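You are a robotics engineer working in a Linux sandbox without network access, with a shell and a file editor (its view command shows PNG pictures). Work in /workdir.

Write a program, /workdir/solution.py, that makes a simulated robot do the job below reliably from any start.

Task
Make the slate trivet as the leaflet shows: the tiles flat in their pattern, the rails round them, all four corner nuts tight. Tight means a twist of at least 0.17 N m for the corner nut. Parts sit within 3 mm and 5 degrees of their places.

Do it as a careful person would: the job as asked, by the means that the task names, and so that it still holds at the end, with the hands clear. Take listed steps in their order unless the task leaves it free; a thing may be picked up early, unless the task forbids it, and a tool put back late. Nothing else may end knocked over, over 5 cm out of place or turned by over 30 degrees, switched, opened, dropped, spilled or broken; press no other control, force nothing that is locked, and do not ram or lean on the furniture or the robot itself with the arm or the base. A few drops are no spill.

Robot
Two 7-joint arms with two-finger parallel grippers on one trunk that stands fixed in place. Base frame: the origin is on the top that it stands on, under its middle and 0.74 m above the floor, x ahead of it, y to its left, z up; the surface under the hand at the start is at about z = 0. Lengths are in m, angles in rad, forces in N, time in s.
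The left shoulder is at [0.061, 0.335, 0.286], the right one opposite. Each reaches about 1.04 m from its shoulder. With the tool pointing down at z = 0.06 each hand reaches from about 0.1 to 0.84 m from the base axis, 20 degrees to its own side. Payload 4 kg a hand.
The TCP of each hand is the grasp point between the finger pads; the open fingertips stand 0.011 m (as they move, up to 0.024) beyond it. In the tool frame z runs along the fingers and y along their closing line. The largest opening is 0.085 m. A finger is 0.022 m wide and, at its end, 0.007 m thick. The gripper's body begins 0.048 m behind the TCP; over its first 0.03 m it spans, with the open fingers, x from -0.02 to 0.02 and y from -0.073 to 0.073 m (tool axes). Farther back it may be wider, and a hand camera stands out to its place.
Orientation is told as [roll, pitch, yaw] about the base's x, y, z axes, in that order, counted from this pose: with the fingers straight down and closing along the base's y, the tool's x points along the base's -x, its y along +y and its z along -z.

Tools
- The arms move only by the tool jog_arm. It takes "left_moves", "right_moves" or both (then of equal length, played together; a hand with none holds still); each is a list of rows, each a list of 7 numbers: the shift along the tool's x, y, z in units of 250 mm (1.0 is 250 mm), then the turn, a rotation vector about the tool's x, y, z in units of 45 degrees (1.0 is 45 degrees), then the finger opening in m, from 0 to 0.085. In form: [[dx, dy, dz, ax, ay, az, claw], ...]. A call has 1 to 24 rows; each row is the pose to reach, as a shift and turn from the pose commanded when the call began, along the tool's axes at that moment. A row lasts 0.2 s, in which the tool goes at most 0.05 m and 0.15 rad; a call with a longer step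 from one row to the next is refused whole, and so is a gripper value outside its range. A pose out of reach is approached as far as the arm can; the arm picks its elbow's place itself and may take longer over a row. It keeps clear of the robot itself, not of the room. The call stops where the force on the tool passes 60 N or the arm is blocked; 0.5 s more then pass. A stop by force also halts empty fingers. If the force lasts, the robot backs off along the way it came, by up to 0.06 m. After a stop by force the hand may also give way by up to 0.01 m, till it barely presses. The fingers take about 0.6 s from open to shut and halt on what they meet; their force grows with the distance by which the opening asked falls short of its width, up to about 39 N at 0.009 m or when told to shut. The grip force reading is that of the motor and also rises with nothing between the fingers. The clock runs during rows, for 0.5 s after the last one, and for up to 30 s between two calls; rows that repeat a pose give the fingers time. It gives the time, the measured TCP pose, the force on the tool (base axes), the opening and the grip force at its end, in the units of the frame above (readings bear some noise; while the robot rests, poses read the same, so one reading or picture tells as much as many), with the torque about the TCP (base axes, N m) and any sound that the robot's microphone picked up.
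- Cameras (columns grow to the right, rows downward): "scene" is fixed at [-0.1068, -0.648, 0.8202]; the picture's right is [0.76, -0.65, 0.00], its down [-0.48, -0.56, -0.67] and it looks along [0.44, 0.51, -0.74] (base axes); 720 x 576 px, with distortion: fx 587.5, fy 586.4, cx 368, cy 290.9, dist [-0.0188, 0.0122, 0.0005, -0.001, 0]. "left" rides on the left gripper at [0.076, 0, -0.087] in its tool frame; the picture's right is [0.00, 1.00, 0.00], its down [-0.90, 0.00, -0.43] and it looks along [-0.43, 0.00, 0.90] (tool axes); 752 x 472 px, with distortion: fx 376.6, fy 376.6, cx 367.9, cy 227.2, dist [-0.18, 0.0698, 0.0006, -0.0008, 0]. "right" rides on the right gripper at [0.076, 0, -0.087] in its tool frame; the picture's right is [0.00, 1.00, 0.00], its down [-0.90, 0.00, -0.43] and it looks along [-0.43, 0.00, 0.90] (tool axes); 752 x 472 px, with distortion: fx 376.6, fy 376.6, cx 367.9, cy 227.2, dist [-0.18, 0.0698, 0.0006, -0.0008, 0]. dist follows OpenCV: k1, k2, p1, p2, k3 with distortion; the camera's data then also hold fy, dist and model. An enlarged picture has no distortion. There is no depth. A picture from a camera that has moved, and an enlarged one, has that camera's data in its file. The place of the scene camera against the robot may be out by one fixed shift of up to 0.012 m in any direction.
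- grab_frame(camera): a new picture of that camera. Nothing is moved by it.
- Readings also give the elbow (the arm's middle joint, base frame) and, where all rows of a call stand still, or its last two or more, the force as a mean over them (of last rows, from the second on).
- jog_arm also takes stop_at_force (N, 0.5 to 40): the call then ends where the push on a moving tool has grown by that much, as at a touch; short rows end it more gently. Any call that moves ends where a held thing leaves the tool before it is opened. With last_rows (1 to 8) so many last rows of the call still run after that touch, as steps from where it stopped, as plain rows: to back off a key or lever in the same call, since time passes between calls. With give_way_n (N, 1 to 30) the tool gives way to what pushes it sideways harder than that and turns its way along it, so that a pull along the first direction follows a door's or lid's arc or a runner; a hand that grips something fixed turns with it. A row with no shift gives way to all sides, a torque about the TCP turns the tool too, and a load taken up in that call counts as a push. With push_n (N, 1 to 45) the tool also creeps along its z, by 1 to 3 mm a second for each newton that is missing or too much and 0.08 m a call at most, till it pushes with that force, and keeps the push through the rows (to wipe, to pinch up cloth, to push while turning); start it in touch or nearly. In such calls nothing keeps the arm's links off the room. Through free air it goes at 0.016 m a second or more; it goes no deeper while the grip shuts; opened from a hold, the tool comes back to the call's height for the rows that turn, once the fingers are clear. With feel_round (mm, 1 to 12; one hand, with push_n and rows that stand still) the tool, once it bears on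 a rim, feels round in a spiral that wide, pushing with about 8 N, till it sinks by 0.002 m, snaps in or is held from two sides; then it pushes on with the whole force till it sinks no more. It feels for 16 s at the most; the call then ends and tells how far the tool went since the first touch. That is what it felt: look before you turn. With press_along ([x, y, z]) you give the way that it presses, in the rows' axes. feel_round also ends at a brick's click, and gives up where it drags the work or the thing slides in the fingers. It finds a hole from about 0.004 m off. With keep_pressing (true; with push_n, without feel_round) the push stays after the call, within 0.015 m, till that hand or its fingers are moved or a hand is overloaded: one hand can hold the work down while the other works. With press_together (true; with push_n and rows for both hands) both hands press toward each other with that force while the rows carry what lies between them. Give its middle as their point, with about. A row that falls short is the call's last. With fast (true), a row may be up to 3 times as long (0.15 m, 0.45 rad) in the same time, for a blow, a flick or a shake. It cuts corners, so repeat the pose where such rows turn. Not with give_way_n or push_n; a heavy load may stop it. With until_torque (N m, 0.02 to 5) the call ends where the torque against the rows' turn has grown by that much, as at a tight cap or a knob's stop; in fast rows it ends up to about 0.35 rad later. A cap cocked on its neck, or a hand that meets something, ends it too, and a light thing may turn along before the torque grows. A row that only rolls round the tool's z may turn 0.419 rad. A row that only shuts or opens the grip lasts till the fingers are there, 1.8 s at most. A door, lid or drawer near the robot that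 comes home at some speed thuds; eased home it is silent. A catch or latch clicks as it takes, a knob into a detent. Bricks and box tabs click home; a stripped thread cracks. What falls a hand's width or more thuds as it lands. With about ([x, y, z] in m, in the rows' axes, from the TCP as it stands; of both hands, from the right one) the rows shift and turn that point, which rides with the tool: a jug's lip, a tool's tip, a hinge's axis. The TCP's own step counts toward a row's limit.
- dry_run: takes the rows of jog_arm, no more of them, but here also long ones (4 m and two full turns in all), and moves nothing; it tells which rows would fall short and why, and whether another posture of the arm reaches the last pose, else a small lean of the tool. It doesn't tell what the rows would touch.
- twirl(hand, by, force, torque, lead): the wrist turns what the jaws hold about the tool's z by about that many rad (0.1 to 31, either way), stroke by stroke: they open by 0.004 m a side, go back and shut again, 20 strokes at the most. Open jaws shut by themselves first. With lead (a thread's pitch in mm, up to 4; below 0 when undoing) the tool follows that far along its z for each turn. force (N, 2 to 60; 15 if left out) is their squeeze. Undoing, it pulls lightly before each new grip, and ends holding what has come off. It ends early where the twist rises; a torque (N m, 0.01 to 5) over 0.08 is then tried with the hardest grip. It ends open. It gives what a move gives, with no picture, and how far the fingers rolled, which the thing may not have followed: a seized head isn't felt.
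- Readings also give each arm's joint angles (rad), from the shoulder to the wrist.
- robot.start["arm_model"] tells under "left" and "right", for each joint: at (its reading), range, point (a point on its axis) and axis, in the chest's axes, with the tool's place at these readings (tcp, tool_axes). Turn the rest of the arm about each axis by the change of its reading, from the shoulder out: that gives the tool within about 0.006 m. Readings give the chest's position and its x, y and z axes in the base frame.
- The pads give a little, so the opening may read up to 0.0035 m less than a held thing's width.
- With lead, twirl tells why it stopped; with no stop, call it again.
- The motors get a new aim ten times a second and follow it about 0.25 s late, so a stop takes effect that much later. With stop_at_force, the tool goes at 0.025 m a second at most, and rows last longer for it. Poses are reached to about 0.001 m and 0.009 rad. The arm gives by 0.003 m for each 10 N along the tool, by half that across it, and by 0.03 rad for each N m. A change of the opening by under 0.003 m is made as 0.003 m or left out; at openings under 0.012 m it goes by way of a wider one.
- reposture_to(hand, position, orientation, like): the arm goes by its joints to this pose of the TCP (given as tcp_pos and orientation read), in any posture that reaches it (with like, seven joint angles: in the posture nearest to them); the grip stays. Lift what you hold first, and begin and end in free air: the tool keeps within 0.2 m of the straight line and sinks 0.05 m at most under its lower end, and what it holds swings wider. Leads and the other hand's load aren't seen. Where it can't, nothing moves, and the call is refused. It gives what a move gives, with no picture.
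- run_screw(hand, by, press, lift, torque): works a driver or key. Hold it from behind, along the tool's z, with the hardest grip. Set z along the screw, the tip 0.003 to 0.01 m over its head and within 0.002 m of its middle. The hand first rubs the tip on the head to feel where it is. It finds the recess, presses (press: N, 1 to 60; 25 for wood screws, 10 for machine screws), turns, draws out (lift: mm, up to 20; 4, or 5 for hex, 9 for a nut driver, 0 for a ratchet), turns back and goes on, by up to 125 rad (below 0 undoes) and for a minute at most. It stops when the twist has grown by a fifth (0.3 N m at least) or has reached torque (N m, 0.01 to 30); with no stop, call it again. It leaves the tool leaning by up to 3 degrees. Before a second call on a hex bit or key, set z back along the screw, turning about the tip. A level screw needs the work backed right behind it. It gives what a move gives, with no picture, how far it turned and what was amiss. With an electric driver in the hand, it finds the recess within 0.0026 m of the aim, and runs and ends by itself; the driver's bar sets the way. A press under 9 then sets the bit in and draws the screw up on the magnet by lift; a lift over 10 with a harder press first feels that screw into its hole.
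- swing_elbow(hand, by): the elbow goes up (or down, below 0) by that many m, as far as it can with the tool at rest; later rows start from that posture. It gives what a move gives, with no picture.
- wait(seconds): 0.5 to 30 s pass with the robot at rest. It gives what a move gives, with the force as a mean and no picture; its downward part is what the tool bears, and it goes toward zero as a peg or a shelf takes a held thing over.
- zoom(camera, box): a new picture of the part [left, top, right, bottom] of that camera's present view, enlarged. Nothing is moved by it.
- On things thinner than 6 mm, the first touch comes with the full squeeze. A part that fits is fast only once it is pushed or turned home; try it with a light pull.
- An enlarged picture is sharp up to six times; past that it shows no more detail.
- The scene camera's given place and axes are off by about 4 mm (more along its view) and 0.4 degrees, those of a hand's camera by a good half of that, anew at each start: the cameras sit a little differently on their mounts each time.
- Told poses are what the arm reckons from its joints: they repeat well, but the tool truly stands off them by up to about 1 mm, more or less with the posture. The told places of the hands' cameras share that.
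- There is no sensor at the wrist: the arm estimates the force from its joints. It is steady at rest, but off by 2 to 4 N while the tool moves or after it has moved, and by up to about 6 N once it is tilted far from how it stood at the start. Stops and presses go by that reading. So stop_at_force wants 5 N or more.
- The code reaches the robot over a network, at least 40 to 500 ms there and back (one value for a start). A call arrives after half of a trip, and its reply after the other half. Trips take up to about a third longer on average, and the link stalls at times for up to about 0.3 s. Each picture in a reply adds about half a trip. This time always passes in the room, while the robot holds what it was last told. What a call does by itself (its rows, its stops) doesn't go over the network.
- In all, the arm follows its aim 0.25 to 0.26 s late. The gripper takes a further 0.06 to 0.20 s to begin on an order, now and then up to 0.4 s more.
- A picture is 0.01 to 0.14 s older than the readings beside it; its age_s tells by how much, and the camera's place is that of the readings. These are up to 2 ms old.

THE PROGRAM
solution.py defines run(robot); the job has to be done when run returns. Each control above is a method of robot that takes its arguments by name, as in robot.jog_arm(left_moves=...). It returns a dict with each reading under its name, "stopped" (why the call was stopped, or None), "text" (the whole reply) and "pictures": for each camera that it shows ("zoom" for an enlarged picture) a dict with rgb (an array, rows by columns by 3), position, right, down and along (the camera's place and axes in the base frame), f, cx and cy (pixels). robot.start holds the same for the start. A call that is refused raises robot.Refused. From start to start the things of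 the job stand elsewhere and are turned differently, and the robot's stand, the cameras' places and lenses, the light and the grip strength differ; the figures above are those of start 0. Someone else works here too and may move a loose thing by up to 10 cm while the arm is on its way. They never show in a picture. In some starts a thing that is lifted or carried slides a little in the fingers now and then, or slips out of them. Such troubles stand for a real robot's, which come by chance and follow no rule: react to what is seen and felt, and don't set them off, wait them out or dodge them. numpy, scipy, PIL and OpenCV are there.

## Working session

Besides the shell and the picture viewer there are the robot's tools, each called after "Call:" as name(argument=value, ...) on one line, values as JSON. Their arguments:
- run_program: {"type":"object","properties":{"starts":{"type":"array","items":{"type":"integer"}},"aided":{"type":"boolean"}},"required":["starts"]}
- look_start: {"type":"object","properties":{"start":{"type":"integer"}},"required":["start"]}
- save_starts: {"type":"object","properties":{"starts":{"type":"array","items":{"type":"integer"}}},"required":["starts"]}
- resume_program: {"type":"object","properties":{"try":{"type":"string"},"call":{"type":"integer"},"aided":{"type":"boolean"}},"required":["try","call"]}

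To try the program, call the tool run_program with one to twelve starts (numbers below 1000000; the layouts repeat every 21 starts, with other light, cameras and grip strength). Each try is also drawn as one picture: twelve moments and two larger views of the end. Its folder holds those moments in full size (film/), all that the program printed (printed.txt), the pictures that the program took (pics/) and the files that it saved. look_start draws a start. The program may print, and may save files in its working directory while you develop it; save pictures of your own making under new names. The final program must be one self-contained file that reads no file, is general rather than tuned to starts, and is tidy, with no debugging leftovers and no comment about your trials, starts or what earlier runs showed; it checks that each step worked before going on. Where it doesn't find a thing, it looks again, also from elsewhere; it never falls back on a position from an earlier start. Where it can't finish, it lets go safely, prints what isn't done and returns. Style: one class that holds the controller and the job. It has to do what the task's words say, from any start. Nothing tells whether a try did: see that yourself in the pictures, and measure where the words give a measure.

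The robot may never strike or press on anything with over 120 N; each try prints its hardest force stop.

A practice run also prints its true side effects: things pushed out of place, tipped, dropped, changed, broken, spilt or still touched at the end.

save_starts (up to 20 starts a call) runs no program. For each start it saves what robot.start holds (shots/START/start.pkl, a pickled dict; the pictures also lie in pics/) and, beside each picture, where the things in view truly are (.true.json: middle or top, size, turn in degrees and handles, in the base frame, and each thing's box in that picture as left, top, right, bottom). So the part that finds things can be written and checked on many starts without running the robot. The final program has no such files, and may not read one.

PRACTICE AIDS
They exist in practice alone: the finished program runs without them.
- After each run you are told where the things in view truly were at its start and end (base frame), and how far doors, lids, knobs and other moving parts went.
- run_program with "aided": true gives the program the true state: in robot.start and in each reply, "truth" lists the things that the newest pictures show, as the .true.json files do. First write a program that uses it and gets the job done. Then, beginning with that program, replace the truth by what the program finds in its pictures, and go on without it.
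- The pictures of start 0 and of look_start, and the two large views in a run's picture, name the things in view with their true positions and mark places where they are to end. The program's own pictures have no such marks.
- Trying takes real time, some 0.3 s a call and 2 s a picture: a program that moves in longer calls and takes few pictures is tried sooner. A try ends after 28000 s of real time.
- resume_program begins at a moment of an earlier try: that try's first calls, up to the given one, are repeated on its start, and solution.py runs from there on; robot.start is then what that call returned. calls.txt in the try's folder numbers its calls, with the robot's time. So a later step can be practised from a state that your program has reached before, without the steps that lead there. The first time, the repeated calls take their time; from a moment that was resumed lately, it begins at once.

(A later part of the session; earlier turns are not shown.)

```bash
cd /workdir && cat src/d_arm.py && cat runs/031_start33/printed.txt | tail -70; ls shots/12 shots/33 2>/dev/null
```

```text
# ---------------------------------------------------------------- the arms
#
# A station tells a tool's pose as its arm sees it: bearing and distance of the wrist from the shoulder, height of
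# the TCP, roll (0 with the camera on the far side), lean outward and lean sideways.

BEARING, REACH, HEIGHT, ROLL, OUTWARD, SIDEWAYS = range(6)
EASY_POSTURE = np.array([0, 0.55, 0, 1.6, 0, np.pi - 2.15, 0])
JOINT_MARGINS = np.array([[0.1, 1.4, 0.1, 0.25, 0.1, 0.1, 0.1], [0.1, 0.65, 0.1, 0.02, 0.1, 0.1, 0.1]])


def tool_pose(readings, hand):
    turn = Rotation.from_euler("xyz", readings[f"{hand}_orientation"]).as_matrix()
    return stacked(turn, np.array(readings[f"{hand}_tcp_pos"], float)) @ TOOL_DOWN


def told_pose(tool):
    """Position and orientation of a tool in the robot's terms."""
    return tool[:3, 3].tolist(), Rotation.from_matrix((tool @ TOOL_DOWN)[:3, :3]).as_euler("xyz").tolist()


def make_arm(hand, start):
    """An arm's joints, its state, and its camera in tool axes."""
    model, chest = start["arm_model"][hand], np.array(start["chest position"], float)
    axes, points, tool = unit(np.array(model["axis"])), np.array(model["point"]), pose(*model["tcp"])
    tool[:3, :3] = Rotation.from_matrix(np.transpose(model["tool_axes"])).as_matrix()
    camera, aim = make_camera(start["pictures"][hand]), tool_pose(start, hand)
    camera.frame = inverse(aim) @ camera.frame
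    block_fingers(camera, np.eye(4), WIDE_OPEN)
    arm = Item(hand=hand, chest=chest, axes=axes, points=points, zero=np.array(model["at"]), tool=tool,
               limits=np.transpose(model["range"]) + JOINT_MARGINS * [[1], [-1]], sign=np.sign(axes[0, 2]),
               shoulder=chest + (*points[0, :2], points[1, 2]), aim=aim, claw=WIDE_OPEN, load=None, mishaps=[],
               camera=camera, mount=np.eye(4), tint=None, pairs=[], offsets=None)
    compare_camera(arm, aim, aim @ camera.frame)
    return arm


def compare_camera(arm, tool, told):
    """Fit how the told poses of a hand's camera and tool differ: by an offset in camera axes and one in base axes."""
    arm.pairs.append(np.c_[told[:3, :3], np.diag([1, 1, 0]), shortfall(tool @ arm.camera.frame, told).reshape(2, 3).T])
    rates, differences = np.hsplit(np.vstack(arm.pairs), [6])
    arm.offsets = np.linalg.solve(rates.T @ rates + 0.03 * np.eye(6), rates.T @ differences)


def camera_and_tool(arm, told):
    """Where a hand's camera and tool are by the camera's told pose, which is steadier than the readings."""
    shift, turn = arm.offsets[3:].T
    frame = stacked(Rotation.from_rotvec(-turn).as_matrix() @ told[:3, :3], told[:3, 3] - shift)
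    return frame @ arm.mount, frame @ inverse(arm.camera.frame @ screw(arm.offsets[:3].T.ravel()))


def kinematics(arm, angles):
    """For stacks of joint angles: a point on each joint's axis, the axes, and the tool's pose."""
    turn, shift, points, axes = np.tile(np.eye(3), (*angles.shape[:-1], 1, 1)), arm.chest, [], []
    for axis, point, by in zip(arm.axes, arm.points, np.moveaxis(angles - arm.zero, -1, 0)[..., None, None]):
        points.append(turn @ point + shift)
        axes.append(turn @ axis)
        cross = np.array([[0, -axis[2], axis[1]], [axis[2], 0, -axis[0]], [-axis[1], axis[0], 0]])
        turn = turn @ (np.eye(3) + np.sin(by) * cross + (1 - np.cos(by)) * (cross @ cross))
        shift = points[-1] - turn @ point
    return np.stack(points, -2), np.stack(axes, -2), stacked(turn, shift) @ arm.tool


def stacked(turns, shifts):
    frames = np.tile(np.eye(4), (*shifts.shape[:-1], 1, 1))
    frames[..., :3, :3], frames[..., :3, 3] = turns, shifts
    return frames


def shortfall(tools, goals):
    """The shifts and (small) turns that are missing from tools to goals."""
    turns = np.cross(tools[..., :3, :3], goals[..., :3, :3], axis=-2).sum(-1) / 2
    return np.concatenate([goals[..., :3, 3] - tools[..., :3, 3], turns], -1)


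def follow(arm, angles, path):
    """The joint angles along a path of tool poses: the arm moves its joints as little as it can."""
    out = []
    for goals in path:
        for _ in range(2):
            points, axes, tools = kinematics(arm, angles)
            rates = np.concatenate([np.cross(axes, tools[..., None, :3, 3] - points), axes], -1)
            pull = np.linalg.solve(rates.swapaxes(-1, -2) @ rates + 1e-5 * np.eye(6), shortfall(tools, goals)[..., None])
            angles = angles + np.clip((rates @ pull)[..., 0], -0.5, 0.5)
        out.append(angles)
    return np.array(out)


def reaches(arm, angles, goals, spare=0.0):
    """Whether these joint angles reach the goals and keep this far within their limits."""
    missed = np.abs(shortfall(kinematics(arm, angles)[2], goals)).max(-1)
    return (missed < 0.003) & ((angles > arm.limits[0] + spare) & (angles < arm.limits[1] - spare)).all(-1)


def about_vertical(angles):
    return Rotation.from_rotvec(np.outer(angles, UP))


def tools_at(arm, stations):
    bearing, reach, height, roll, outward, sideways = stations.reshape(-1, 6).T
    lean = Rotation.from_rotvec(np.c_[sideways, -outward, 0 * roll])
    turns = (about_vertical(bearing) * lean * about_vertical(np.pi + roll)).as_matrix() @ TOOL_DOWN[:3, :3]
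    wrists = arm.shoulder[:2] + reach[:, None] * np.c_[np.cos(bearing), np.sin(bearing)]
    return stacked(turns, np.c_[wrists + HAND_LENGTH * turns[:, :2, 2], height]).reshape(*stations.shape[:-1], 4, 4)


def stations_of(arm, tools):
    flat = tools.reshape(-1, 4, 4)
    wrists = flat[:, :3, 3] - HAND_LENGTH * flat[:, :3, 2] - arm.shoulder
    bearing = np.arctan2(wrists[:, 1], wrists[:, 0])
    local = about_vertical(-bearing).as_matrix() @ flat[:, :3, :3]
    lean = unit(np.cross(DOWN, local[:, :, 2])) * np.arccos(np.clip(-local[:, 2:, 2], -1, 1))
    upright = Rotation.from_rotvec(-lean).as_matrix() @ local
    return np.c_[bearing, np.hypot(*wrists[:, :2].T), flat[:, 2, 3], np.arctan2(upright[:, 1, 0], upright[:, 0, 0]),
                 -lean[:, 1], lean[:, 0]].reshape(*tools.shape[:-2], 6)


def postures(arm, stations):
    """The joint angles with which an arm, its elbow up at first, arrives at these stations."""
    angles = EASY_POSTURE + np.outer(stations[:, BEARING], np.eye(7)[0] * arm.sign)
    steps = np.linspace(stations_of(arm, kinematics(arm, angles)[2]), stations, 8)[[1, 2, 3, 4, 5, 6, 7, 7]]
    return follow(arm, angles, tools_at(arm, steps))[-1]


def leg(arm, start, end):
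    """The stations, a row apart, on the straight way from one station to another."""
    probe = tools_at(arm, np.linspace(start, end, 25))
    steps = shortfall(probe[:-1], probe[1:])
    rows = 24 * max(np.linalg.norm(steps[:, :3], axis=1).max() / ROW_SHIFT,
                    np.linalg.norm(steps[:, 3:], axis=1).max() / ROW_TURN)
    return np.linspace(start, end, int(np.ceil(rows - 0.01)) + 1)[1:]


def way_length(starts, ends):
    """About how many seconds the tool takes between stations."""
    return np.abs((ends - starts) * (2.5, 5, 5, 1.5, 1.5, 1.5)).max(-1)


def beads(a, b, count, radius):
    """Balls (x, y, z, radius) strung from a to b; a and b may be stacks of points."""
    a, b = np.asarray(a, float)[..., None, :], np.asarray(b, float)[..., None, :]
    centres = a + (b - a) * np.linspace(0, 1, count)[:, None]
    return np.concatenate([centres, np.full((*centres.shape[:-1], 1), radius)], -1)


def hand_balls(opening):
    """Balls that cover a gripper and its camera, in tool axes."""
    tip, side = tip_length(opening), opening / 2
    pairs = [(0.006, side + 0.004, tip - 0.005, 0.006), (-0.006, side + 0.004, tip - 0.005, 0.006),
             (0, side + 0.006, tip - 0.022, 0.012), (0, side + 0.016, tip - 0.052, 0.018),
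             (0, 0.044 + 0.25 * side, -0.066, 0.020), (0, 0.02, -0.07, 0.026),
             (0.082, 0.014, -0.098, 0.02), (0.082, 0.036, -0.098, 0.018), (0.055, 0.028, -0.15, 0.024)]
    single = [(0, 0, -0.1, 0.044), (-0.036, 0, -0.1, 0.018), (0, 0, -0.12, 0.054)]
    single += [(0, 0, -z, 0.048) for z in (0.15, 0.185, 0.22, 0.26)]
    return np.array(single + [(x, sign * y, z, radius) for x, y, z, radius in pairs for sign in (1, -1)])


def load_balls(name, grip):
    """Balls along the outline of a held part, in tool axes."""
    model = KINDS[name].shape
    ring = np.c_[model.outline, np.full(len(model.outline), model.top / 2)][::1 if KINDS[name].period else 6]
    points = np.vstack([np.linspace(a, b, 1 + int(np.linalg.norm(b - a) / 0.03), endpoint=False)
                        for a, b in zip(ring, np.roll(ring, -1, 0))])
    return np.c_[carry(inverse(grip), points), np.full(len(points), model.top / 2)]


def arm_balls(arm, angles, local):
    """Balls that cover an arm at stacks of joint angles, together with balls given in tool axes."""
    points, _, tools = kinematics(arm, angles)
    centres = local[:, :3] @ tools[..., :3, :3].swapaxes(-1, -2) + tools[..., None, :3, 3]
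    hand = np.concatenate([centres, np.broadcast_to(local[:, 3:], (*centres.shape[:-1], 1))], -1)
    shoulder, elbow, wrist = np.moveaxis(points[..., [1, 3, 5], :], -2, 0)
    return np.concatenate([beads(shoulder, elbow, 8, 0.058)[..., 3:, :], beads(elbow, wrist, 7, 0.054)[..., 1:, :], hand], -2)


def stand_balls(shoulders):
    """Balls that cover the columns of the arms and the mast between them."""
    columns = [beads(shoulder * (1, 1, 0), shoulder, 8, 0.054) for shoulder in shoulders]
    bracket = [beads((0.057, 0.012 * side, 0.09), (-0.11, 0.02 * side, 0.09), 10, 0.018) for side in (1, -1)]
    mast = [beads((0, 0, 0.005), (0, 0, 0.045), 3, 0.051), beads((0.015, 0, 0.12), (-0.17, 0, 0.85), 22, 0.03)]
    return np.vstack(columns + bracket + mast)


def furniture(leaflet, wall, shoulders):
    """The leaflet, the wall, and the room for a shelf along the wall wherever no arm stands close to it."""
    close = [x for x, y, _ in carry(inverse(wall), shoulders) if y > -0.25]
    spans = [(-3, min(close) - 0.55), (max(close) + 0.55, 3)] if close else [(-3, 3)]
    shelves = [prism(rectangle(*span, -SHELF_DEPTH, 0), SHELF_HEIGHT, 3) for span in spans]
    return [placed(LEAFLET, leaflet)] + [placed(solid, wall) for solid in [WALL, *shelves]]


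def ball_gaps(balls, others):
    """How far each ball of a stack is from the nearest of the other balls."""
    nearest = (cdist(balls[..., :3].reshape(-1, 3), others[:, :3]) - others[:, 3]).min(1)
    return nearest.reshape(balls.shape[:-1]) - balls[..., 3]


def lowest(balls):
    return (balls[..., 2] - balls[..., 3]).min(-1)
  150.3 s  [60] long rail laid, 1.7 mm and 0.0 degrees off
  182.2 s  [85] long rail laid, 0.7 mm and 0.3 degrees off
  202.1 s  [100] orange tile laid, 0.4 mm and 0.1 degrees off
  239.3 s  [127] orange tile laid, 1.4 mm and 0.2 degrees off
  266.9 s  [148] green tile laid, 0.2 mm and 0.1 degrees off
  299.6 s  [167] green tile laid, 1.0 mm and 0.2 degrees off
  325.9 s  [186] beige tile laid, 0.3 mm and 0.0 degrees off
  357.7 s  [207] beige tile laid, 0.5 mm and 0.0 degrees off
  390.0 s  [229] beige tile laid, 0.8 mm and 0.4 degrees off
  422.5 s  [250] beige tile laid, 1.0 mm and 0.3 degrees off
  453.2 s  [269] black tile laid, 1.1 mm and 0.0 degrees off
  493.2 s  [295] black tile laid, 0.5 mm and 0.4 degrees off
  526.4 s  [319] grey tile laid, 0.8 mm and 0.0 degrees off
  561.0 s  [343] grey tile laid, 0.4 mm and 0.0 degrees off
  586.2 s  [360] the short rail stopped 16 mm above its place
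  606.1 s  [381] the short rail stopped 17 mm above its place
  608.6 s  [383] the end tiles may be in the short rail's way
  635.3 s  [403] black tile laid, 0.1 mm and 0.3 degrees off
  643.3 s  [410] grey tile laid, 0.4 mm and 0.1 degrees off
  647.8 s  [412] the black tile needs a closer look
  651.0 s  [414] black tile laid, 1.1 mm and 0.0 degrees off
  653.6 s  [416] the black tile needs a closer look
  656.8 s  [418] black tile laid, 1.2 mm and 0.1 degrees off
  678.4 s  [435] the short rail stopped 17 mm above its place
  686.7 s  [443] the short rail stopped 17 mm above its place
  689.0 s  [445] the end tiles may be in the short rail's way
  709.0 s  [460] black tile laid, 0.2 mm and 0.5 degrees off
  717.4 s  [467] grey tile laid, 0.5 mm and 0.2 degrees off
  737.9 s  [480] the short rail stopped 3 mm above its place
  767.0 s  [505] short rail laid, 1.9 mm and 0.4 degrees off
  802.9 s  [528] short rail laid, 0.5 mm and 0.4 degrees off
  833.6 s  [548] nut laid, 1.1 mm and 0.0 degrees off
 1054.2 s  [588] nut tight
 1079.6 s  [606] nut laid, 1.1 mm and 0.0 degrees off
 1288.9 s  [644] nut tight
 1363.9 s  [677] the nut isn't where it was
 1371.3 s  [681] no hand can touch the nut
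 1411.0 s  [698] the right hand has no clear way
 1431.4 s  [708] no hand can touch the nut
 1469.9 s  [723] the top of the tipped nut isn't felt where it should be
 1477.4 s  [727] no hand can touch the nut
 1483.9 s  [731] no hand can touch the nut
 1495.4 s  [736] the left hand has no clear way
 1496.7 s  [737] no hand can touch the nut
 1501.5 s  [740] no hand can touch the nut
 1519.8 s  [746] the left hand has no clear way
 1525.2 s  [748] the right hand has no clear way
 1534.0 s  [751] the left hand has no clear way
 1535.3 s  [752] no hand can touch the nut
 1540.2 s  [755] no hand can touch the nut
 1563.7 s  [763] the left hand has no clear way
 1566.3 s  [765] no hand can touch the nut
 1576.3 s  [769] the left hand has no clear way
 1581.1 s  [771] the left hand has no clear way
 1586.0 s  [773] the left hand has no clear way
 1590.9 s  [775] the left hand has no clear way
 1592.2 s  [776] no hand can touch the nut
 1604.8 s  [781] the left hand has no clear way
 1610.1 s  [783] the left hand has no clear way
 1615.3 s  [785] the left hand has no clear way
 1615.3 s  [785] giving up: too much has gone wrong with this step
 1618.1 s  [787] not done: nut, nut
shots/12:
pics
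start.pkl
```

```bash
cd /workdir && cat tmp/crops.py tmp/rp.py tmp/devrun.py tmp/e_m.py; ls runs/031_start33 runs/031_start33/film | head -40
```

```text
import sys
args=sys.argv[1:];sys.argv=sys.argv[:1]
exec(open('/workdir/tmp/rp.py').read().split("if __name__")[0])
R=replies(args[0]);ims=[];box=eval(args[3]) if len(args)>3 else (200,110,540,400);k=float(args[4]) if len(args)>4 else .75
for c in range(int(args[1]),int(args[2])+1):
    if c in R and R[c][0]=='grab_frame':
        p=R[c][2]['pictures'][R[c][1]['camera']];im=np.array(Image.open(p['file']).convert('RGB'))[box[1]:box[3],box[0]:box[2]]
        im=cv2.resize(im,None,fx=k,fy=k,interpolation=cv2.INTER_AREA);cv2.putText(im,str(c),(2,14),0,.5,(0,255,0));ims.append(im)
sheet(ims,max(1,int(1560/ims[0].shape[1])))
exec(open('/workdir/tmp/dev.py').read())
exec(compile(open(SRC+'/e_job.py').read(),'e_job.py','exec'))
def rundir(r): return glob.glob(f'/workdir/runs/{int(r):03d}_*' if str(r).isdigit() else '/workdir/runs/%03d_start%s'%(int(r.split('_')[0]),r.split('_')[1]))[0]
def replies(r):
    out={};last={};f=open(rundir(r)+'/replies.pkl','rb')
    while True:
        try: c,k,a,d=pickle.load(f);last={**last,**d};out[c]=(k,a,last)
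        except EOFError: break
    pics=[p for p in sorted(glob.glob(rundir(r)+'/pics/*.png'),key=lambda p:int(os.path.basename(p).split('_')[0])) if not os.path.basename(p).startswith('000')]
    grabs=[(c,cam) for c in out for cam in out[c][2]['pictures']]
    for (c,cam),p in zip(grabs[::-1],pics[::-1]): out[c][2]['pictures'][cam]['file']=p
    return out
def withpics(d):
    d=dict(d);d['pictures']={c:{**p,'rgb':np.array(Image.open(p['file']).convert('RGB'))} for c,p in d['pictures'].items()};return d
def listing(R,a,b):
    for c in range(a,b+1):
        if c not in R: continue
        k,arg,d=R[c];h=arg.get('hand') or arg.get('camera') or ('left' if 'left_moves' in arg else 'right');h=h if h in HANDS else 'left'
        rows=arg.get(h+'_moves',[]);o={x:y for x,y in arg.items() if 'moves' not in x and x not in('hand','camera','like','position','orientation')}
        print(c,'%.1f'%d['clock'],k[:4],h[0],len(rows),o or '',show(tool_of(d,h)@TOOL_DOWN),'op %.4f gf %.0f'%(d[h+'_opening'],d[h+'_grip_force']),'F',np.round(d[h+'_ft_force'],1),'Tz %.2f'%d[h+'_torque'][2],d['stopped'] or '',[os.path.basename(p.get('file','')) for p in d['pictures'].values()] or '')
class Dev(TrivetMaker): pass
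import __main__
__main__.Dev=Dev
class Replay:
    class Refused(Exception): pass
    class Diverged(BaseException): pass
    def __init__(s,R,count,strict=True): s.R=R;s.count=count;s.strict=strict
    def __getattr__(s,k):
        def f(**a):
            s.count+=1
            if s.count not in s.R or s.R[s.count][0]!=k: raise s.Diverged(s.count)
            return withpics(s.R[s.count][2])
        return f
def state(r,c,cls=None):
    cs=sorted(int(os.path.basename(p)[:-4]) for p in glob.glob(rundir(r)+'/state/*.pkl'));c=max(x for x in cs if x<=c)
    j=(cls or Dev).__new__(cls or Dev);vars(j).update(pickle.load(open(rundir(r)+f'/state/{c}.pkl','rb')));return j
def replay(r,c,R=None,cls=None):
    j=state(r,c,cls);j.robot=Replay(R or replies(r),j.count);return j
def step(j):
    try: j.advance()
    except RuntimeError as e: print('mishap',e)
    except Replay.Diverged as e: print('diverged at',e)
FITS=[]
_fit=fit
def fit(view,model,frame,slack,blockers=()):
    r=_fit(view,model,frame,slack,blockers);FITS.append((view,model,r,frame));return r
if __name__=='__main__' and len(sys.argv)==4 and sys.argv[0].endswith('rp.py'): listing(replies(sys.argv[1]),int(sys.argv[2]),int(sys.argv[3]))
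import pickle, os, json, time, traceback


class Dev(TrivetMaker):
    count = 0
    detours = 0

    def call(self, control, **arguments):
        self.count += 1
        reply = super().call(control, **arguments)
        slim = {k: v for k, v in reply.items() if k != "pictures"}
        slim["pictures"] = {c: {k: v for k, v in p.items() if k != "rgb"} for c, p in reply.get("pictures", {}).items()}
        with open("replies.pkl", "ab") as f:
            pickle.dump((self.count, control, arguments, slim), f)
        return reply

    def say(self, text):
        super().say(f"[{self.count}] {text}")

    def checkpoint(self):
        state = {k: v for k, v in vars(self).items() if k not in ("robot", "find_room", "prepare", "troubles")}
        state["readings"] = {k: v for k, v in self.readings.items() if k not in ("pictures", "truth")}
        os.makedirs("state", exist_ok=True)
        pickle.dump(state, open(f"state/{self.count}.pkl", "wb"))

    def advance(self):
        self.checkpoint()
        return super().advance()


def run(robot):
    if "arm_model" in robot.start and robot.start["clock"] < 0.01:
        return Dev(robot).work()
    job = Dev.__new__(Dev)
    vars(job).update(pickle.load(open(open("/workdir/tmp/resume.txt").read().strip(), "rb")))
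    job.robot, job.troubles = robot, (RuntimeError, ValueError, robot.Refused)
    job.readings.update(robot.start)
    job.find_room = job.prepare = lambda: None
    job.work()
exec(open('/workdir/tmp/rp.py').read().split("if __name__")[0])
def look(run,c,pick=lambda F:F,k=2):
    R=replies(run);j=replay(run,c-1,R);FITS.clear();print('from',j.count);step(j)
    return j,R
runs/031_start33:
calls.txt
film
film.png
pics
printed.txt
replies.pkl
solution.py
state

runs/031_start33/film:
00_0s.png
01_71s.png
02_117s.png
03_186s.png
04_256s.png
05_396s.png
06_545s.png
07_785s.png
08_929s.png
09_1158s.png
10_1364s.png
11_1618s.png
```

View /workdir/runs/031_start33/film.png

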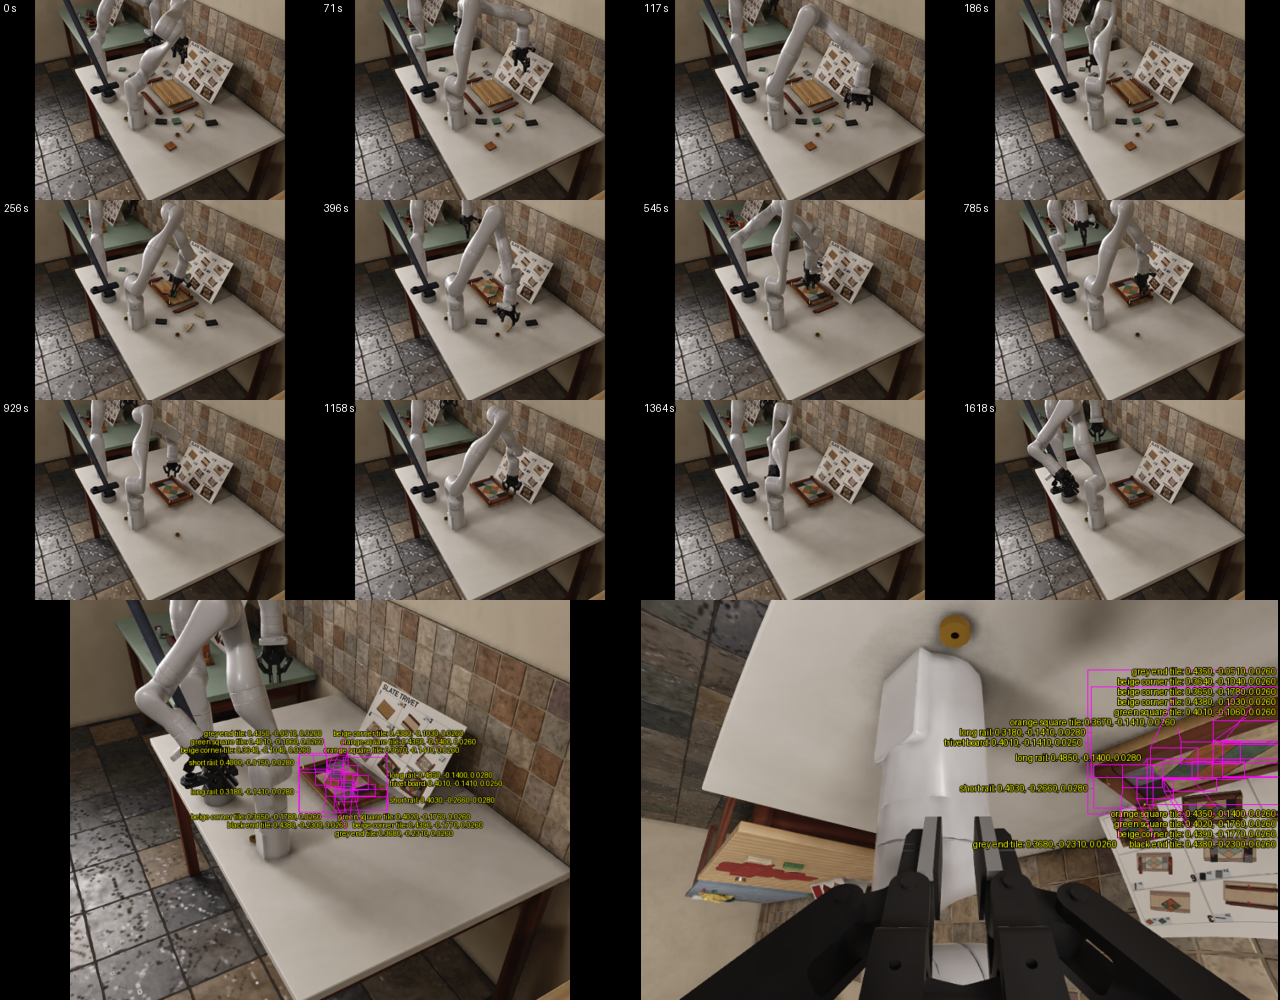

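```bash
cd /workdir && python tmp/crops.py 31_33 644 730 "(0,0,752,472)" 0.5; ls shots/12/pics; python tmp/rp.py 31_33 644 700 | cut -c1-220
```

```text
000_left.json
000_left.png
000_left.true.json
000_right.json
000_right.png
000_right.true.json
000_scene.json
000_scene.png
000_scene.true.json
644 1288.9 grab r 0  [485.8 -265.4 101.8 | 0.00 0.00 -90.01] op 0.0343 gf 0 F [-0.1 -1.1  0.3] Tz -0.23  ['701_right.png']
645 1294.3 jog_ r 16  [126.7 59.1 74.4 | -0.23 57.47 0.00] op 0.0145 gf 0 F [-1.1 -3.5  1.4] Tz -0.45  
646 1294.3 grab r 0  [126.7 59.1 74.4 | -0.23 57.47 0.00] op 0.0145 gf 0 F [-1.1 -3.5  1.4] Tz -0.45  ['704_right.png']
647 1299.4 jog_ r 4  [68.9 61.2 46.2 | -0.34 57.47 -0.00] op 0.0145 gf 0 F [-1.7 -3.7  2. ] Tz -0.44  
648 1301.1 jog_ r 4 {'stop_at_force': 6} [69.4 61.4 36.1 | -0.23 57.41 0.00] op 0.0145 gf 0 F [-2.3 -3.   2.9] Tz -0.43 stopped in row 4 (right hand): the force on the tool changed by as much as was asked; the commanded 
649 1304.7 jog_ r 14  [165.6 53.5 34.6 | -0.23 57.41 -0.06] op 0.0145 gf 0 F [-1.5 -2.6  0.3] Tz -0.52  
650 1306.1 jog_ r 3  [224.0 52.8 75.0 | 0.00 57.30 0.00] op 0.0145 gf 0 F [-2.2 -2.7  0.3] Tz -0.31  
651 1306.1 grab r 0  [224.0 52.8 75.0 | 0.00 57.30 0.00] op 0.0145 gf 0 F [-2.2 -2.7  0.3] Tz -0.31  ['709_right.png']
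652 1309.2 jog_ r 5  [132.9 60.3 62.3 | 0.52 65.78 0.63] op 0.0145 gf 0 F [-1.5 -3.   2.1] Tz -0.46  
653 1309.2 grab r 0  [132.9 60.3 62.3 | 0.52 65.78 0.63] op 0.0145 gf 0 F [-1.5 -3.   2.1] Tz -0.46  ['711_right.png']
654 1314.9 jog_ r 4  [69.6 61.2 44.1 | 0.40 65.72 1.09] op 0.0145 gf 0 F [-1.8 -3.1  0.8] Tz -0.37  
655 1316.7 jog_ r 5 {'stop_at_force': 6} [69.8 61.1 33.8 | 0.40 65.78 1.09] op 0.0145 gf 0 F [-0.9 -3.5  2.2] Tz -0.49 stopped in row 5 (right hand): the force on the tool changed by as much as was asked; the commanded p
656 1320.7 jog_ r 16  [189.3 60.6 32.1 | 0.40 65.72 1.09] op 0.0145 gf 0 F [-2.4 -4.   0.5] Tz -0.51  
657 1321.6 jog_ r 1  [190.5 61.7 32.2 | 0.40 65.72 1.09] op 0.0145 gf 0 F [-2.5 -3.7  0.3] Tz -0.43  
658 1322.6 jog_ r 1  [189.6 60.8 32.0 | 0.40 65.72 1.09] op 0.0145 gf 0 F [-2.3 -4.  -0.1] Tz -0.48  
659 1324.7 jog_ r 3  [252.4 61.6 61.9 | 0.00 66.12 0.57] op 0.0145 gf 0 F [-1.9 -3.3  1.3] Tz -0.45  
660 1324.7 grab r 0  [252.4 61.6 61.9 | 0.00 66.12 0.57] op 0.0145 gf 0 F [-1.9 -3.3  1.3] Tz -0.45  ['718_right.png']
661 1328.7 jog_ r 6  [126.9 83.5 63.1 | -0.11 66.12 15.58] op 0.0145 gf 0 F [-2.2 -2.8  0.6] Tz -0.36  
662 1328.7 grab r 0  [126.9 83.5 63.1 | -0.11 66.12 15.58] op 0.0145 gf 0 F [-2.2 -2.8  0.6] Tz -0.36  ['720_right.png']
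663 1333.6 jog_ r 4  [63.4 67.0 44.6 | -0.11 66.29 15.70] op 0.0145 gf 0 F [-2.1 -3.1  1.3] Tz -0.41  
664 1335.3 jog_ r 5 {'stop_at_force': 6} [64.1 67.2 33.7 | -0.23 66.18 15.58] op 0.0145 gf 0 F [-2.6 -2.1  2.2] Tz -0.31 stopped in row 5 (right hand): the force on the tool changed by as much as was asked; the commanded
665 1339.3 jog_ r 16  [184.4 66.5 31.9 | -0.11 66.18 15.58] op 0.0145 gf 0 F [-2.7 -3.2  1.8] Tz -0.37  
666 1340.3 jog_ r 1  [184.5 67.5 33.0 | -0.11 66.12 15.58] op 0.0145 gf 0 F [-2.5 -3.3  1.7] Tz -0.45  
667 1341.7 jog_ r 3  [245.5 83.7 63.4 | 0.11 66.00 15.81] op 0.0145 gf 0 F [-2.9 -3.7  0.8] Tz -0.42  
668 1341.7 grab r 0  [245.5 83.7 63.4 | 0.11 66.00 15.81] op 0.0145 gf 0 F [-2.9 -3.7  0.8] Tz -0.42  ['726_right.png']
669 1348.7 jog_ r 24  [35.9 -191.7 147.9 | -29.51 -31.00 -74.08] op 0.0145 gf 0 F [-1.1  0.4  1.7] Tz 0.03  
670 1350.3 jog_ r 4  [36.4 -197.8 92.2 | 0.52 -40.22 -104.34] op 0.0145 gf 0 F [-1.6  0.   0.9] Tz 0.16  
671 1350.3 grab r 0  [36.4 -197.8 92.2 | 0.52 -40.22 -104.34] op 0.0145 gf 0 F [-1.6  0.   0.9] Tz 0.16  ['729_right.png']
672 1354.7 jog_ r 4  [27.2 -241.6 49.0 | -0.06 -40.11 -119.23] op 0.0145 gf 0 F [-1.4 -1.1  0.9] Tz 0.03  
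673 1356.3 jog_ r 4 {'stop_at_force': 6} [27.3 -241.8 39.9 | -0.06 -39.94 -119.12] op 0.0145 gf 0 F [-2.  -1.9  1.9] Tz -0.08 stopped in row 4 (right hand): the force on the tool changed by as much as was asked; the comm
674 1361.4 jog_ r 21  [131.6 -121.2 38.3 | -0.11 -39.88 -119.23] op 0.0145 gf 0 F [-0.8 -1.3  1.2] Tz -0.17  
675 1362.4 jog_ r 1  [131.4 -121.3 38.4 | -0.11 -39.88 -119.12] op 0.0145 gf 0 F [-0.8 -1.4  1.2] Tz -0.17  
676 1363.9 jog_ r 3  [152.6 -82.2 93.4 | -0.11 -39.76 -119.23] op 0.0145 gf 0 F [-0.2 -1.9  0.6] Tz -0.26  
677 1363.9 grab r 0  [152.6 -82.2 93.4 | -0.11 -39.76 -119.23] op 0.0145 gf 0 F [-0.2 -1.9  0.6] Tz -0.26  ['736_right.png']
678 1365.8 wait r 0 {'seconds': 0.5} [152.6 -82.4 93.2 | -0.11 -39.88 -119.12] op 0.0145 gf 0 F [-0.2 -1.8  0.6] Tz -0.26  
679 1369.0 repo l 0  [429.8 559.1 277.2 | -0.17 0.00 -68.70] op 0.0852 gf 0 F [-0.9 -2.5  0.1] Tz -0.13  
680 1371.3 jog_ r 6  [145.9 -42.2 200.4 | 0.11 -0.06 -106.51] op 0.0848 gf 0 F [-0.1 -0.8  0.5] Tz -0.16  
681 1371.3 grab r 0  [145.9 -42.2 200.4 | 0.11 -0.06 -106.51] op 0.0848 gf 0 F [-0.1 -0.8  0.5] Tz -0.16  ['740_right.png']
682 1373.8 wait r 0 {'seconds': 0.5} [145.9 -42.0 200.2 | 0.11 -0.17 -106.51] op 0.0848 gf 0 F [-0.3 -1.3  0.7] Tz -0.12  
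683 1376.0 repo r 0  [237.0 26.8 172.2 | 0.00 -0.11 -100.10] op 0.0848 gf 0 F [-1.5  0.   0.2] Tz -0.18  
684 1377.6 jog_ r 3  [182.4 82.0 200.7 | 0.29 0.11 -106.68] op 0.0848 gf 0 F [-0.3 -2.3  0.8] Tz -0.05  
685 1377.6 grab r 0  [182.4 82.0 200.7 | 0.29 0.11 -106.68] op 0.0848 gf 0 F [-0.3 -2.3  0.8] Tz -0.05  ['744_right.png']
686 1383.9 jog_ r 10  [146.5 -43.0 200.1 | -0.34 0.00 -175.21] op 0.0848 gf 0 F [-0.6 -1.1 -0.1] Tz 0.08  
687 1383.9 grab r 0  [146.5 -43.0 200.1 | -0.34 0.00 -175.21] op 0.0848 gf 0 F [-0.6 -1.1 -0.1] Tz 0.08  ['746_right.png']
688 1387.9 jog_ r 4  [183.4 81.9 199.7 | 0.23 -0.23 -175.21] op 0.0848 gf 0 F [-1.4  0.2 -0.3] Tz -0.13  
689 1387.9 grab r 0  [183.4 81.9 199.7 | 0.23 -0.23 -175.21] op 0.0848 gf 0 F [-1.4  0.2 -0.3] Tz -0.13  ['748_right.png']
690 1392.3 jog_ r 13  [44.3 -203.6 93.1 | -0.29 -40.22 -114.99] op 0.0145 gf 0 F [-1.5 -2.5  0.6] Tz -0.02  
691 1392.3 grab r 0  [44.3 -203.6 93.1 | -0.29 -40.22 -114.99] op 0.0145 gf 0 F [-1.5 -2.5  0.6] Tz -0.02  ['750_right.png']
692 1396.5 jog_ r 3  [24.0 -243.1 49.8 | -0.29 -40.22 -115.11] op 0.0145 gf 0 F [-1.3 -1.2  0.8] Tz 0.11  
693 1398.1 jog_ r 5 {'stop_at_force': 6} [24.2 -242.7 39.5 | -0.29 -39.99 -115.11] op 0.0145 gf 0 F [-0.7 -1.2  1.4] Tz 0.02 stopped in row 4 (right hand): the force on the tool changed by as much as was asked; the comma
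694 1403.2 jog_ r 21  [144.3 -138.8 38.2 | 0.00 -39.99 -115.11] op 0.0145 gf 0 F [-2.3 -1.3  0.3] Tz 0.00  
695 1404.7 jog_ r 3  [162.9 -98.2 93.5 | 0.00 -39.99 -115.11] op 0.0145 gf 0 F [-2.1 -1.7 -0.9] Tz -0.11  
696 1404.7 grab r 0  [162.9 -98.2 93.5 | 0.00 -39.99 -115.11] op 0.0145 gf 0 F [-2.1 -1.7 -0.9] Tz -0.11  ['755_right.png']
697 1408.3 jog_ r 2  [162.8 -98.4 139.7 | 0.00 -39.88 -115.11] op 0.0145 gf 0 F [-1.5 -1.8  0.2] Tz -0.16  
698 1411.0 repo r 0  [360.1 -9.1 226.2 | -0.23 -0.11 -134.70] op 0.0145 gf 0 F [-0.7 -0.7  0.3] Tz -0.04  
699 1412.3 wait r 0 {'seconds': 0.5} [359.3 -8.7 226.2 | -0.23 -0.11 -134.59] op 0.0145 gf 0 F [-0.6 -0.8  0.4] Tz -0.14  
700 1417.1 jog_ r 13  [33.7 -201.1 92.3 | 0.52 -40.22 -105.02] op 0.0145 gf 0 F [-1.  -1.1  0.9] Tz 0.00  
```

View /workdir/tmp/a.png

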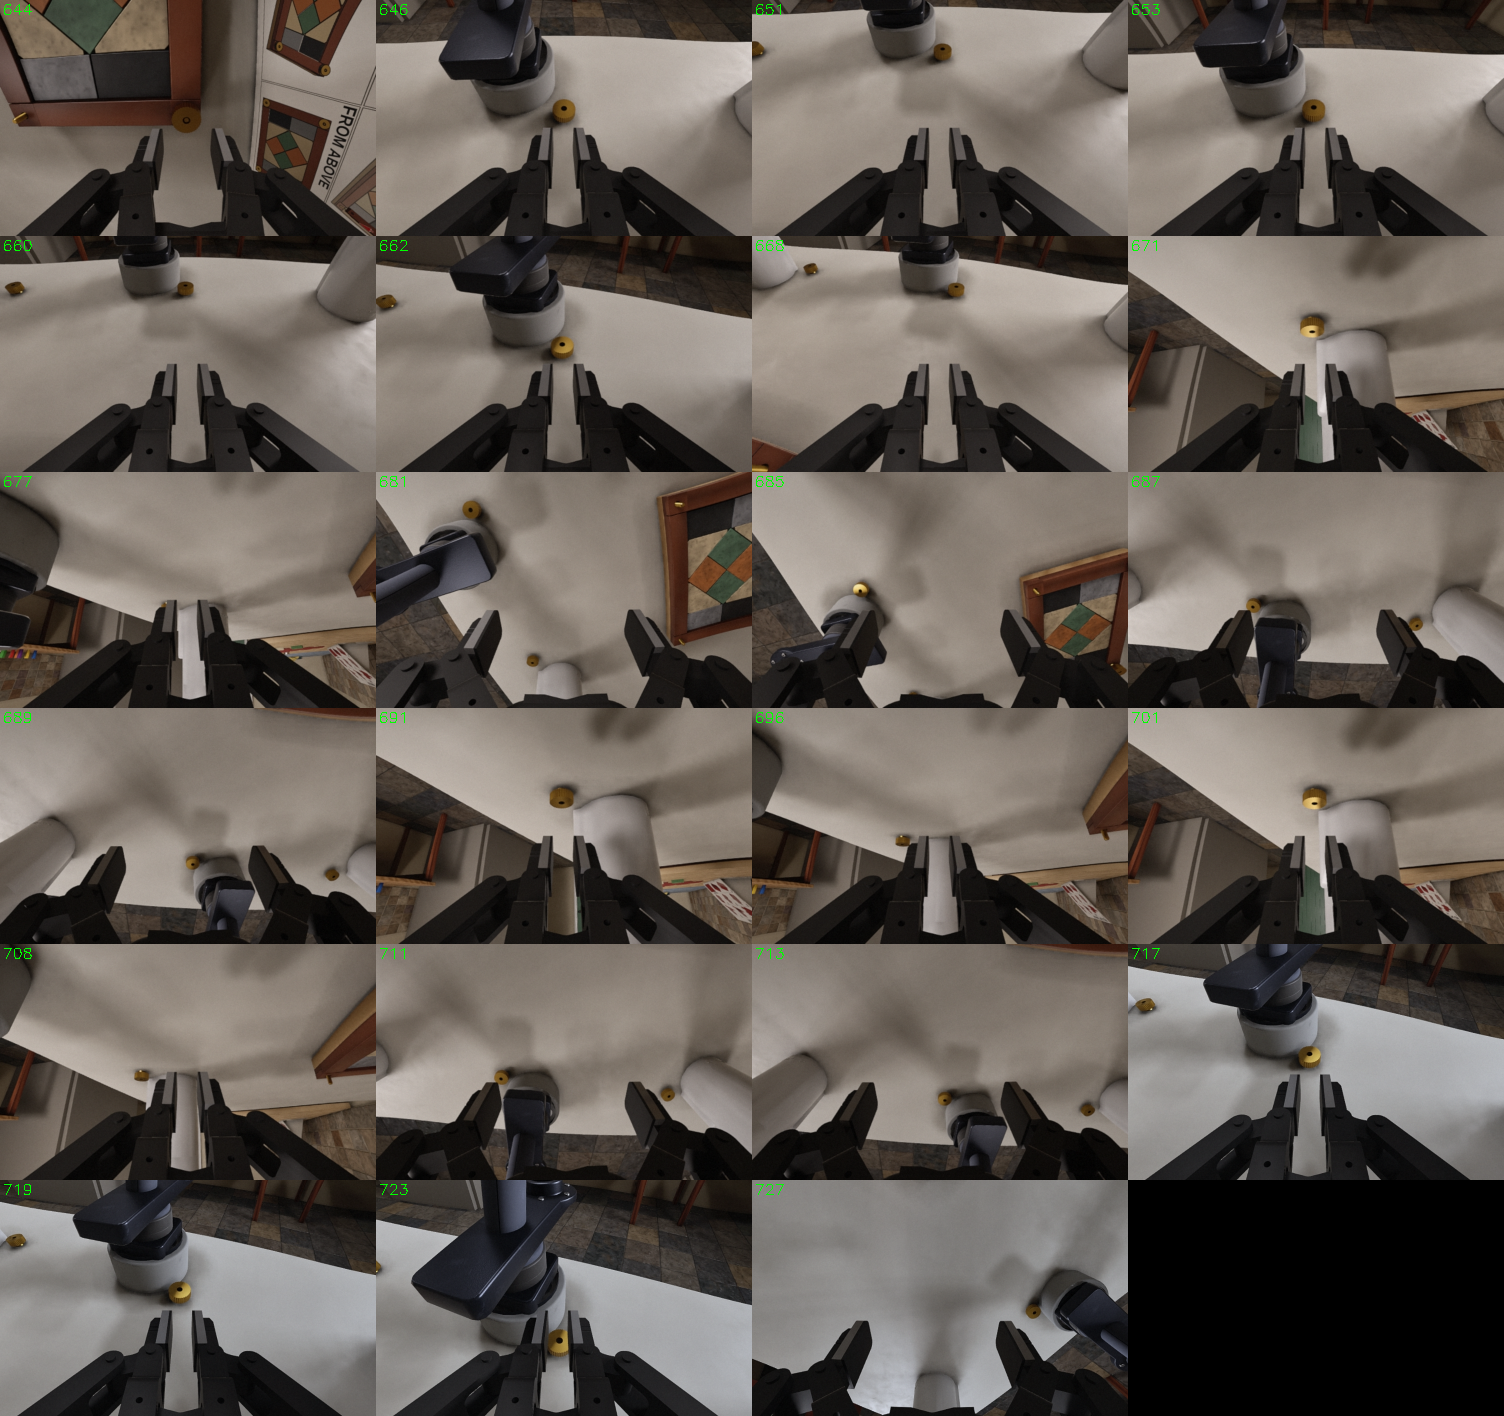

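```bash
cd /workdir && cat tmp/mock.py | head -220; cat tmp/mm.sh tmp/md.sh
```

```text
import sys
exec(open('/workdir/tmp/dev.py').read())
exec(compile(open('/workdir/src/e_job.py').read(),'e_job.py','exec'))
ROOM=pickle.load(open('/workdir/tmp/room.pkl','rb'))
class Fake:
    class Refused(Exception): pass
    def __init__(s,n,seed=0):
        s.n=n;s.start=start(n);s.arms={h:make_arm(h,s.start) for h in HANDS};s.q={h:np.array(s.start[h+'_joint angles']) for h in HANDS}
        s.open={h:.085 for h in HANDS};s.held={h:None for h in HANDS};s.clock=0;s.board,s.leaflet,s.wall=ROOM[n];s.calls=0;s.pics=0;s.repost=0
        s.parts=[Item(name=tkind(t),frame=tpose(t)) for t in truth(n) if 'board' not in t['name']]
        rng=np.random.default_rng(n+1000*seed);hull=Delaunay([p.frame[:2,3] for p in s.parts]);s.job=None;s.minroom=(1,None);s.drags=0
        stand=stand_balls([a.shoulder for a in s.arms.values()])
        if seed:
            small=[p for p in s.parts if 'rail' not in p.name]
            for p,f in zip(small,rng.permutation([p.frame for p in small])): p.frame=f@pose(yaw=rng.uniform(0,6.3))
        for name in PART_NAMES:
            need=sum(x.name==name for st in leaflet_steps() for x in st)-sum(p.name==name for p in s.parts)
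            while need>0:
                f=pose(*rng.uniform((0,-.8),(.9,.8)),0,rng.uniform(0,6))
                if hull.find_simplex(f[:2,3])<0: continue
                o=[body(p.name,p.frame) for p in s.parts]+[placed(prism(BOARD.outline,-1,1),s.board),placed(LEAFLET,s.leaflet),placed(WALL,s.wall)]
                if gaps([body(name,f)],o)[0]>.02 and ball_gaps(np.r_[f[:3,3],.04][None],stand).min()>0: s.parts.append(Item(name=name,frame=f));need-=1
    def T(s,h): return kinematics(s.arms[h],s.q[h])[2]
    def reply(s,stopped=None):
        s.calls+=1;d={'clock':s.clock,'stopped':stopped,'pictures':{}}
        for h in HANDS:
            T=s.T(h);d[h+'_tcp_pos']=T[:3,3];d[h+'_orientation']=Rotation.from_matrix((T@TOOL_DOWN)[:3,:3]).as_euler('xyz');d[h+'_joint angles']=s.q[h];d[h+'_opening']=s.open[h];d[h+'_grip_force']=22 if s.held[h] else 0
        return d
    def watch(s,h):
        j=s.job
        if j is None or j.leaflet is None: return
        a=j.arms[HANDS.index(h)];b=j.other(a)
        r=j.clearance(arm_balls(a,s.q[h],j.cover(a)),arm_balls(b,s.q[b.hand],j.cover(b)))
        if r<s.minroom[0]: s.minroom=(round(float(r),3),round(s.clock),round(float(j.clearance(arm_balls(a,s.q[h],j.cover(a)))),3))
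    def jog_arm(s,left_moves=None,right_moves=None,stop_at_force=None,**k):
        h='left' if left_moves else 'right';rows=np.array(left_moves or right_moves);a=s.arms[h];T0=s.T(h);prev=np.eye(4);stopped=None
        if len(rows)>24: raise s.Refused('too many rows')
        for r in rows:
            F=screw(r[:6]*ROW_UNITS);d=unscrew(inverse(prev)@F);prev=F
            roll=np.abs(d[:5]).max()<1e-5
            if np.linalg.norm(d[:3])>.05 or np.linalg.norm(d[3:])>(.419 if roll else .15) or not 0<=r[6]<=.085: raise s.Refused(f'step {d} {r[6]}')
        for r in rows:
            before=s.T(h);G=T0@screw(r[:6]*ROW_UNITS)
            dt=.2 if not stop_at_force else max(.2,np.linalg.norm(G[:3,3]-before[:3,3])/.025)
            touch=None
            if not s.held[h] and abs(s.open[h]-DRAG_OPENING)<1e-3:
                low=np.vstack([f.corners for f in finger_solids(G,s.open[h])]);low=low[low[:,2]<low[:,2].min()+1e-4].mean(0)
                for p in s.parts:
                    if outside(body(p.name,p.frame),low)<1e-4: touch=p
                if touch and stop_at_force: G=raised(G,touch.frame[2,3]+KINDS[touch.name].shape.top-low[2]);stopped='touch'
            if s.held[h] and stop_at_force and (G@s.held[h][1])[2,3]<0: G=raised(G,-(G@s.held[h][1])[2,3]);stopped='touch'
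            q=follow(a,s.q[h],[G,G])[-1];lim=a.limits-JOINT_MARGINS*[[1],[-1]]
            if (q<lim[0]).any() or (q>lim[1]).any(): print('  LIMIT',h,q)
            s.q[h]=np.clip(q,*lim);s.clock+=dt;T=s.T(h);s.watch(h)
            if touch and not stop_at_force: touch.frame=pose(*(T[:2,3]-before[:2,3]))@touch.frame
            if not s.held[h] and abs(s.open[h]-PUSH_OPENING)<1e-4 and T[2,3]<.052:
                for p in s.parts:
                    if KINDS[p.name] is END_KIND and gaps(finger_solids(T,s.open[h]),[body(p.name,p.frame)])[0]<0:
                        L=inverse(s.board)@p.frame;t=carry(inverse(s.board),T[:3,3]);L[0,3]=t[0]-np.sign(t[0])*(FINGER_HALF+END_HALF_X);L[1,3]=np.clip(t[1],-.0357,.0357);p.frame=s.board@L
            if s.held[h]:
                p,g=s.held[h];p.frame=T@g
                if r[6]>KINDS[p.name].width:
                    s.held[h]=None;on=outside(prism(BOARD.outline,-1,1),carry(inverse(s.board),p.frame[:3,3]))<0
                    z=(s.board[2,3]+(RAIL_HEIGHT if p.name=='nut' else 0)) if on else 0
                    if p.name=='nut' and on: z=max(z,p.z-(getattr(p,'turned',0))/TURN*.001) if hasattr(p,'z') else z+.006;p.z=z;p.turned=0
                    p.frame=levelled(p.frame,z);s.clock+=.3
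                elif p.name=='nut' and hasattr(p,'z'): p.turned+=unscrew(inverse(before)@T)[5]
            elif r[6]==0:
                for p in s.parts:
                    if outside(prism(KINDS[p.name].shape.outline,-.01,.035),carry(inverse(p.frame),carry(T,(0,0,.02))))<0: s.held[h]=(p,inverse(T)@p.frame)
                s.clock+=.5
            s.open[h]=KINDS[s.held[h][0].name].width if s.held[h] else r[6]
            if stopped: s.drags+=1;break
        s.clock+=.5+.35
        return s.reply(stopped)
    def reposture_to(s,hand,position,orientation,like):
        q0=s.q[hand];s.repost+=1
        for q in np.linspace(q0,like,15): s.q[hand]=q;s.watch(hand)
        s.clock+=np.abs(q0-like).max()/.33+1;return s.reply()
    def twirl(s,hand,by,**k):
        T=s.T(hand);p=min((p for p in s.parts if p.name=='nut'),key=lambda p:apart(p,Item(frame=T)));left=(p.z-s.board[2,3]-RAIL_HEIGHT)/.001*TURN;turn=min(by,left)
        p.z-=turn/TURN*.001;p.frame=levelled(p.frame,p.z)
        for x in np.linspace(0,turn,12): s.q[hand]=follow(s.arms[hand],s.q[hand],[T@pose(yaw=x)])[-1];s.watch(hand)
        s.clock+=7+turn;s.open[hand]=.0355;return s.reply('the twist rose to the torque asked for' if left<by else None)
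    def wait(s,seconds): s.clock+=seconds;return s.reply()
class Mock(TrivetMaker):
    verbose=False
    def say(self,t):
        if self.verbose or not(' laid' in str(t) or 'nut tight' in str(t)): super().say(t)
    def find_room(self):
        r=self.robot;r.job=self;self.board,self.leaflet,self.wall=r.board,r.leaflet,r.wall
        self.furniture=furniture(self.leaflet,self.wall,self.shoulders)
        self.table_points+=list(carry(self.board,BOARD.body.corners)[:,:2])
    def look(self,arm):
        self.robot.clock+=.5;self.robot.pics+=1
        v=Item(**{**vars(arm.camera),'frame':self.tool(arm)@arm.camera.frame,'blocked':0*arm.camera.blocked,'trust':1});v.told=v.frame
        block_balls(v,self.balls(self.other(arm)));block_fingers(v,self.tool(arm),self.read(arm,'opening'));return v
    def snap(self,arm): pass
    def find_stray(self,*a): pass
    def locate_board(self,*a,**k): self.board_in_doubt=False
    def check_load(self,*a): pass
    def spot(self,view,part,guesses=()):
        p=min((p for p in self.robot.parts if p.name==part.name),key=lambda p:apart(p,part))
        w=visible_edges(view,KINDS[p.name].shape,p.frame,self.clutter(part))[2]
        if w<.3: print('  poor view',part.name,w)
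        part.frame=nearest_turn(p.name,p.frame,part.frame);part.distance=.15;return apart(p,part)<.005
    def nut_height(self,arm,seat):
        p=min((p for p in self.robot.parts if p.name=='nut'),key=lambda p:apart(p,Item(frame=self.board@seat.frame)))
        return p.frame[:3,3],p.frame[2,3]-self.board[2,3]-RAIL_HEIGHT
    def deliver(self,arm,seats):
        if arm.load.relay: self.say(f'relay {arm.load.name}')
        return super().deliver(arm,seats)
    def pick(self,plan):
        if plan.cost>30: self.say(f'costly pick {plan.part.name} {plan.part.frame[:2,3]} {plan.cost:.0f} {plan.arm.hand} {stations_of(plan.arm,plan.part.frame@plan.grip).round(2)} relay {plan.relay}')
        return super().pick(plan)
    def better_place(self,part,seats):
        s=super().better_place(part,seats);self.say(f'pre-drag {part.name} {part.frame[:2,3]} by {s}');return s
def mock(n,verbose=False,seed=0):
    global hue_fit,find_parts,fit,misses,fit_together
    r=Fake(n,seed)
    def find_parts(view,names,middle,radius,**k):
        out=[]
        for p in r.parts:
            if p.name in names and p.frame[2,3]<.003 and np.abs(p.frame[:2,3]-middle).max()<radius and not any(h and h[0] is p for h in r.held.values()):
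                if visible_edges(view,KINDS[p.name].shape,p.frame,[])[2]>.85 and unit(view.frame[:3,3]-p.frame[:3,3])[2]>.5: out.append(loose_part(p.name,p.frame.copy()))
        return out
    def fit(view,model,frame,*a): return Item(share=1,frame=frame,good=np.zeros(1,bool),edges=np.zeros((1,14)))
    def hue_fit(*a): return 1
    def misses(*a): return np.zeros(3)
    def fit_together(v,m,g,*a): return g,0
    j=Mock(r);j.dice=np.random.default_rng(seed);j.verbose=verbose;t=time.process_time();j.work()
    print(f'== start {n}.{seed}: clock {r.clock:.0f} cpu {time.process_time()-t:.0f} calls {r.calls} pics {r.pics} repost {r.repost} drags {r.drags} minroom {r.minroom}',flush=True)
    return j
if __name__=='__main__':
    v='-v' in sys.argv
    for a in [a for a in sys.argv[1:] if a!='-v']: mock(int(a.split('.')[0]),v,int((a+'.0').split('.')[1]))
cd /workdir
python tmp/mock.py 0 1 2 3 4 5 6 7 8 9 > tmp/m0.txt 2>&1 &
python tmp/mock.py 10 11 12 13 14 15 16 17 18 19 > tmp/m1.txt 2>&1; wait; cat tmp/m0.txt tmp/m1.txt | cut -c1-170 | grep -v "is finished"
cd /workdir
export OMP_NUM_THREADS=1 OPENBLAS_NUM_THREADS=1
A="";B=""
for s in $1; do for n in $2; do A="$A $n.$s"; done; done
echo $A | tr ' ' '\n' | awk 'NR%2' | xargs python tmp/mock.py > tmp/m0.txt 2>&1 &
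echo $A | tr ' ' '\n' | awk 'NR%2==0' | xargs python tmp/mock.py > tmp/m1.txt 2>&1; wait; cat tmp/m0.txt tmp/m1.txt | cut -c1-170 | grep -v "is finished"
```

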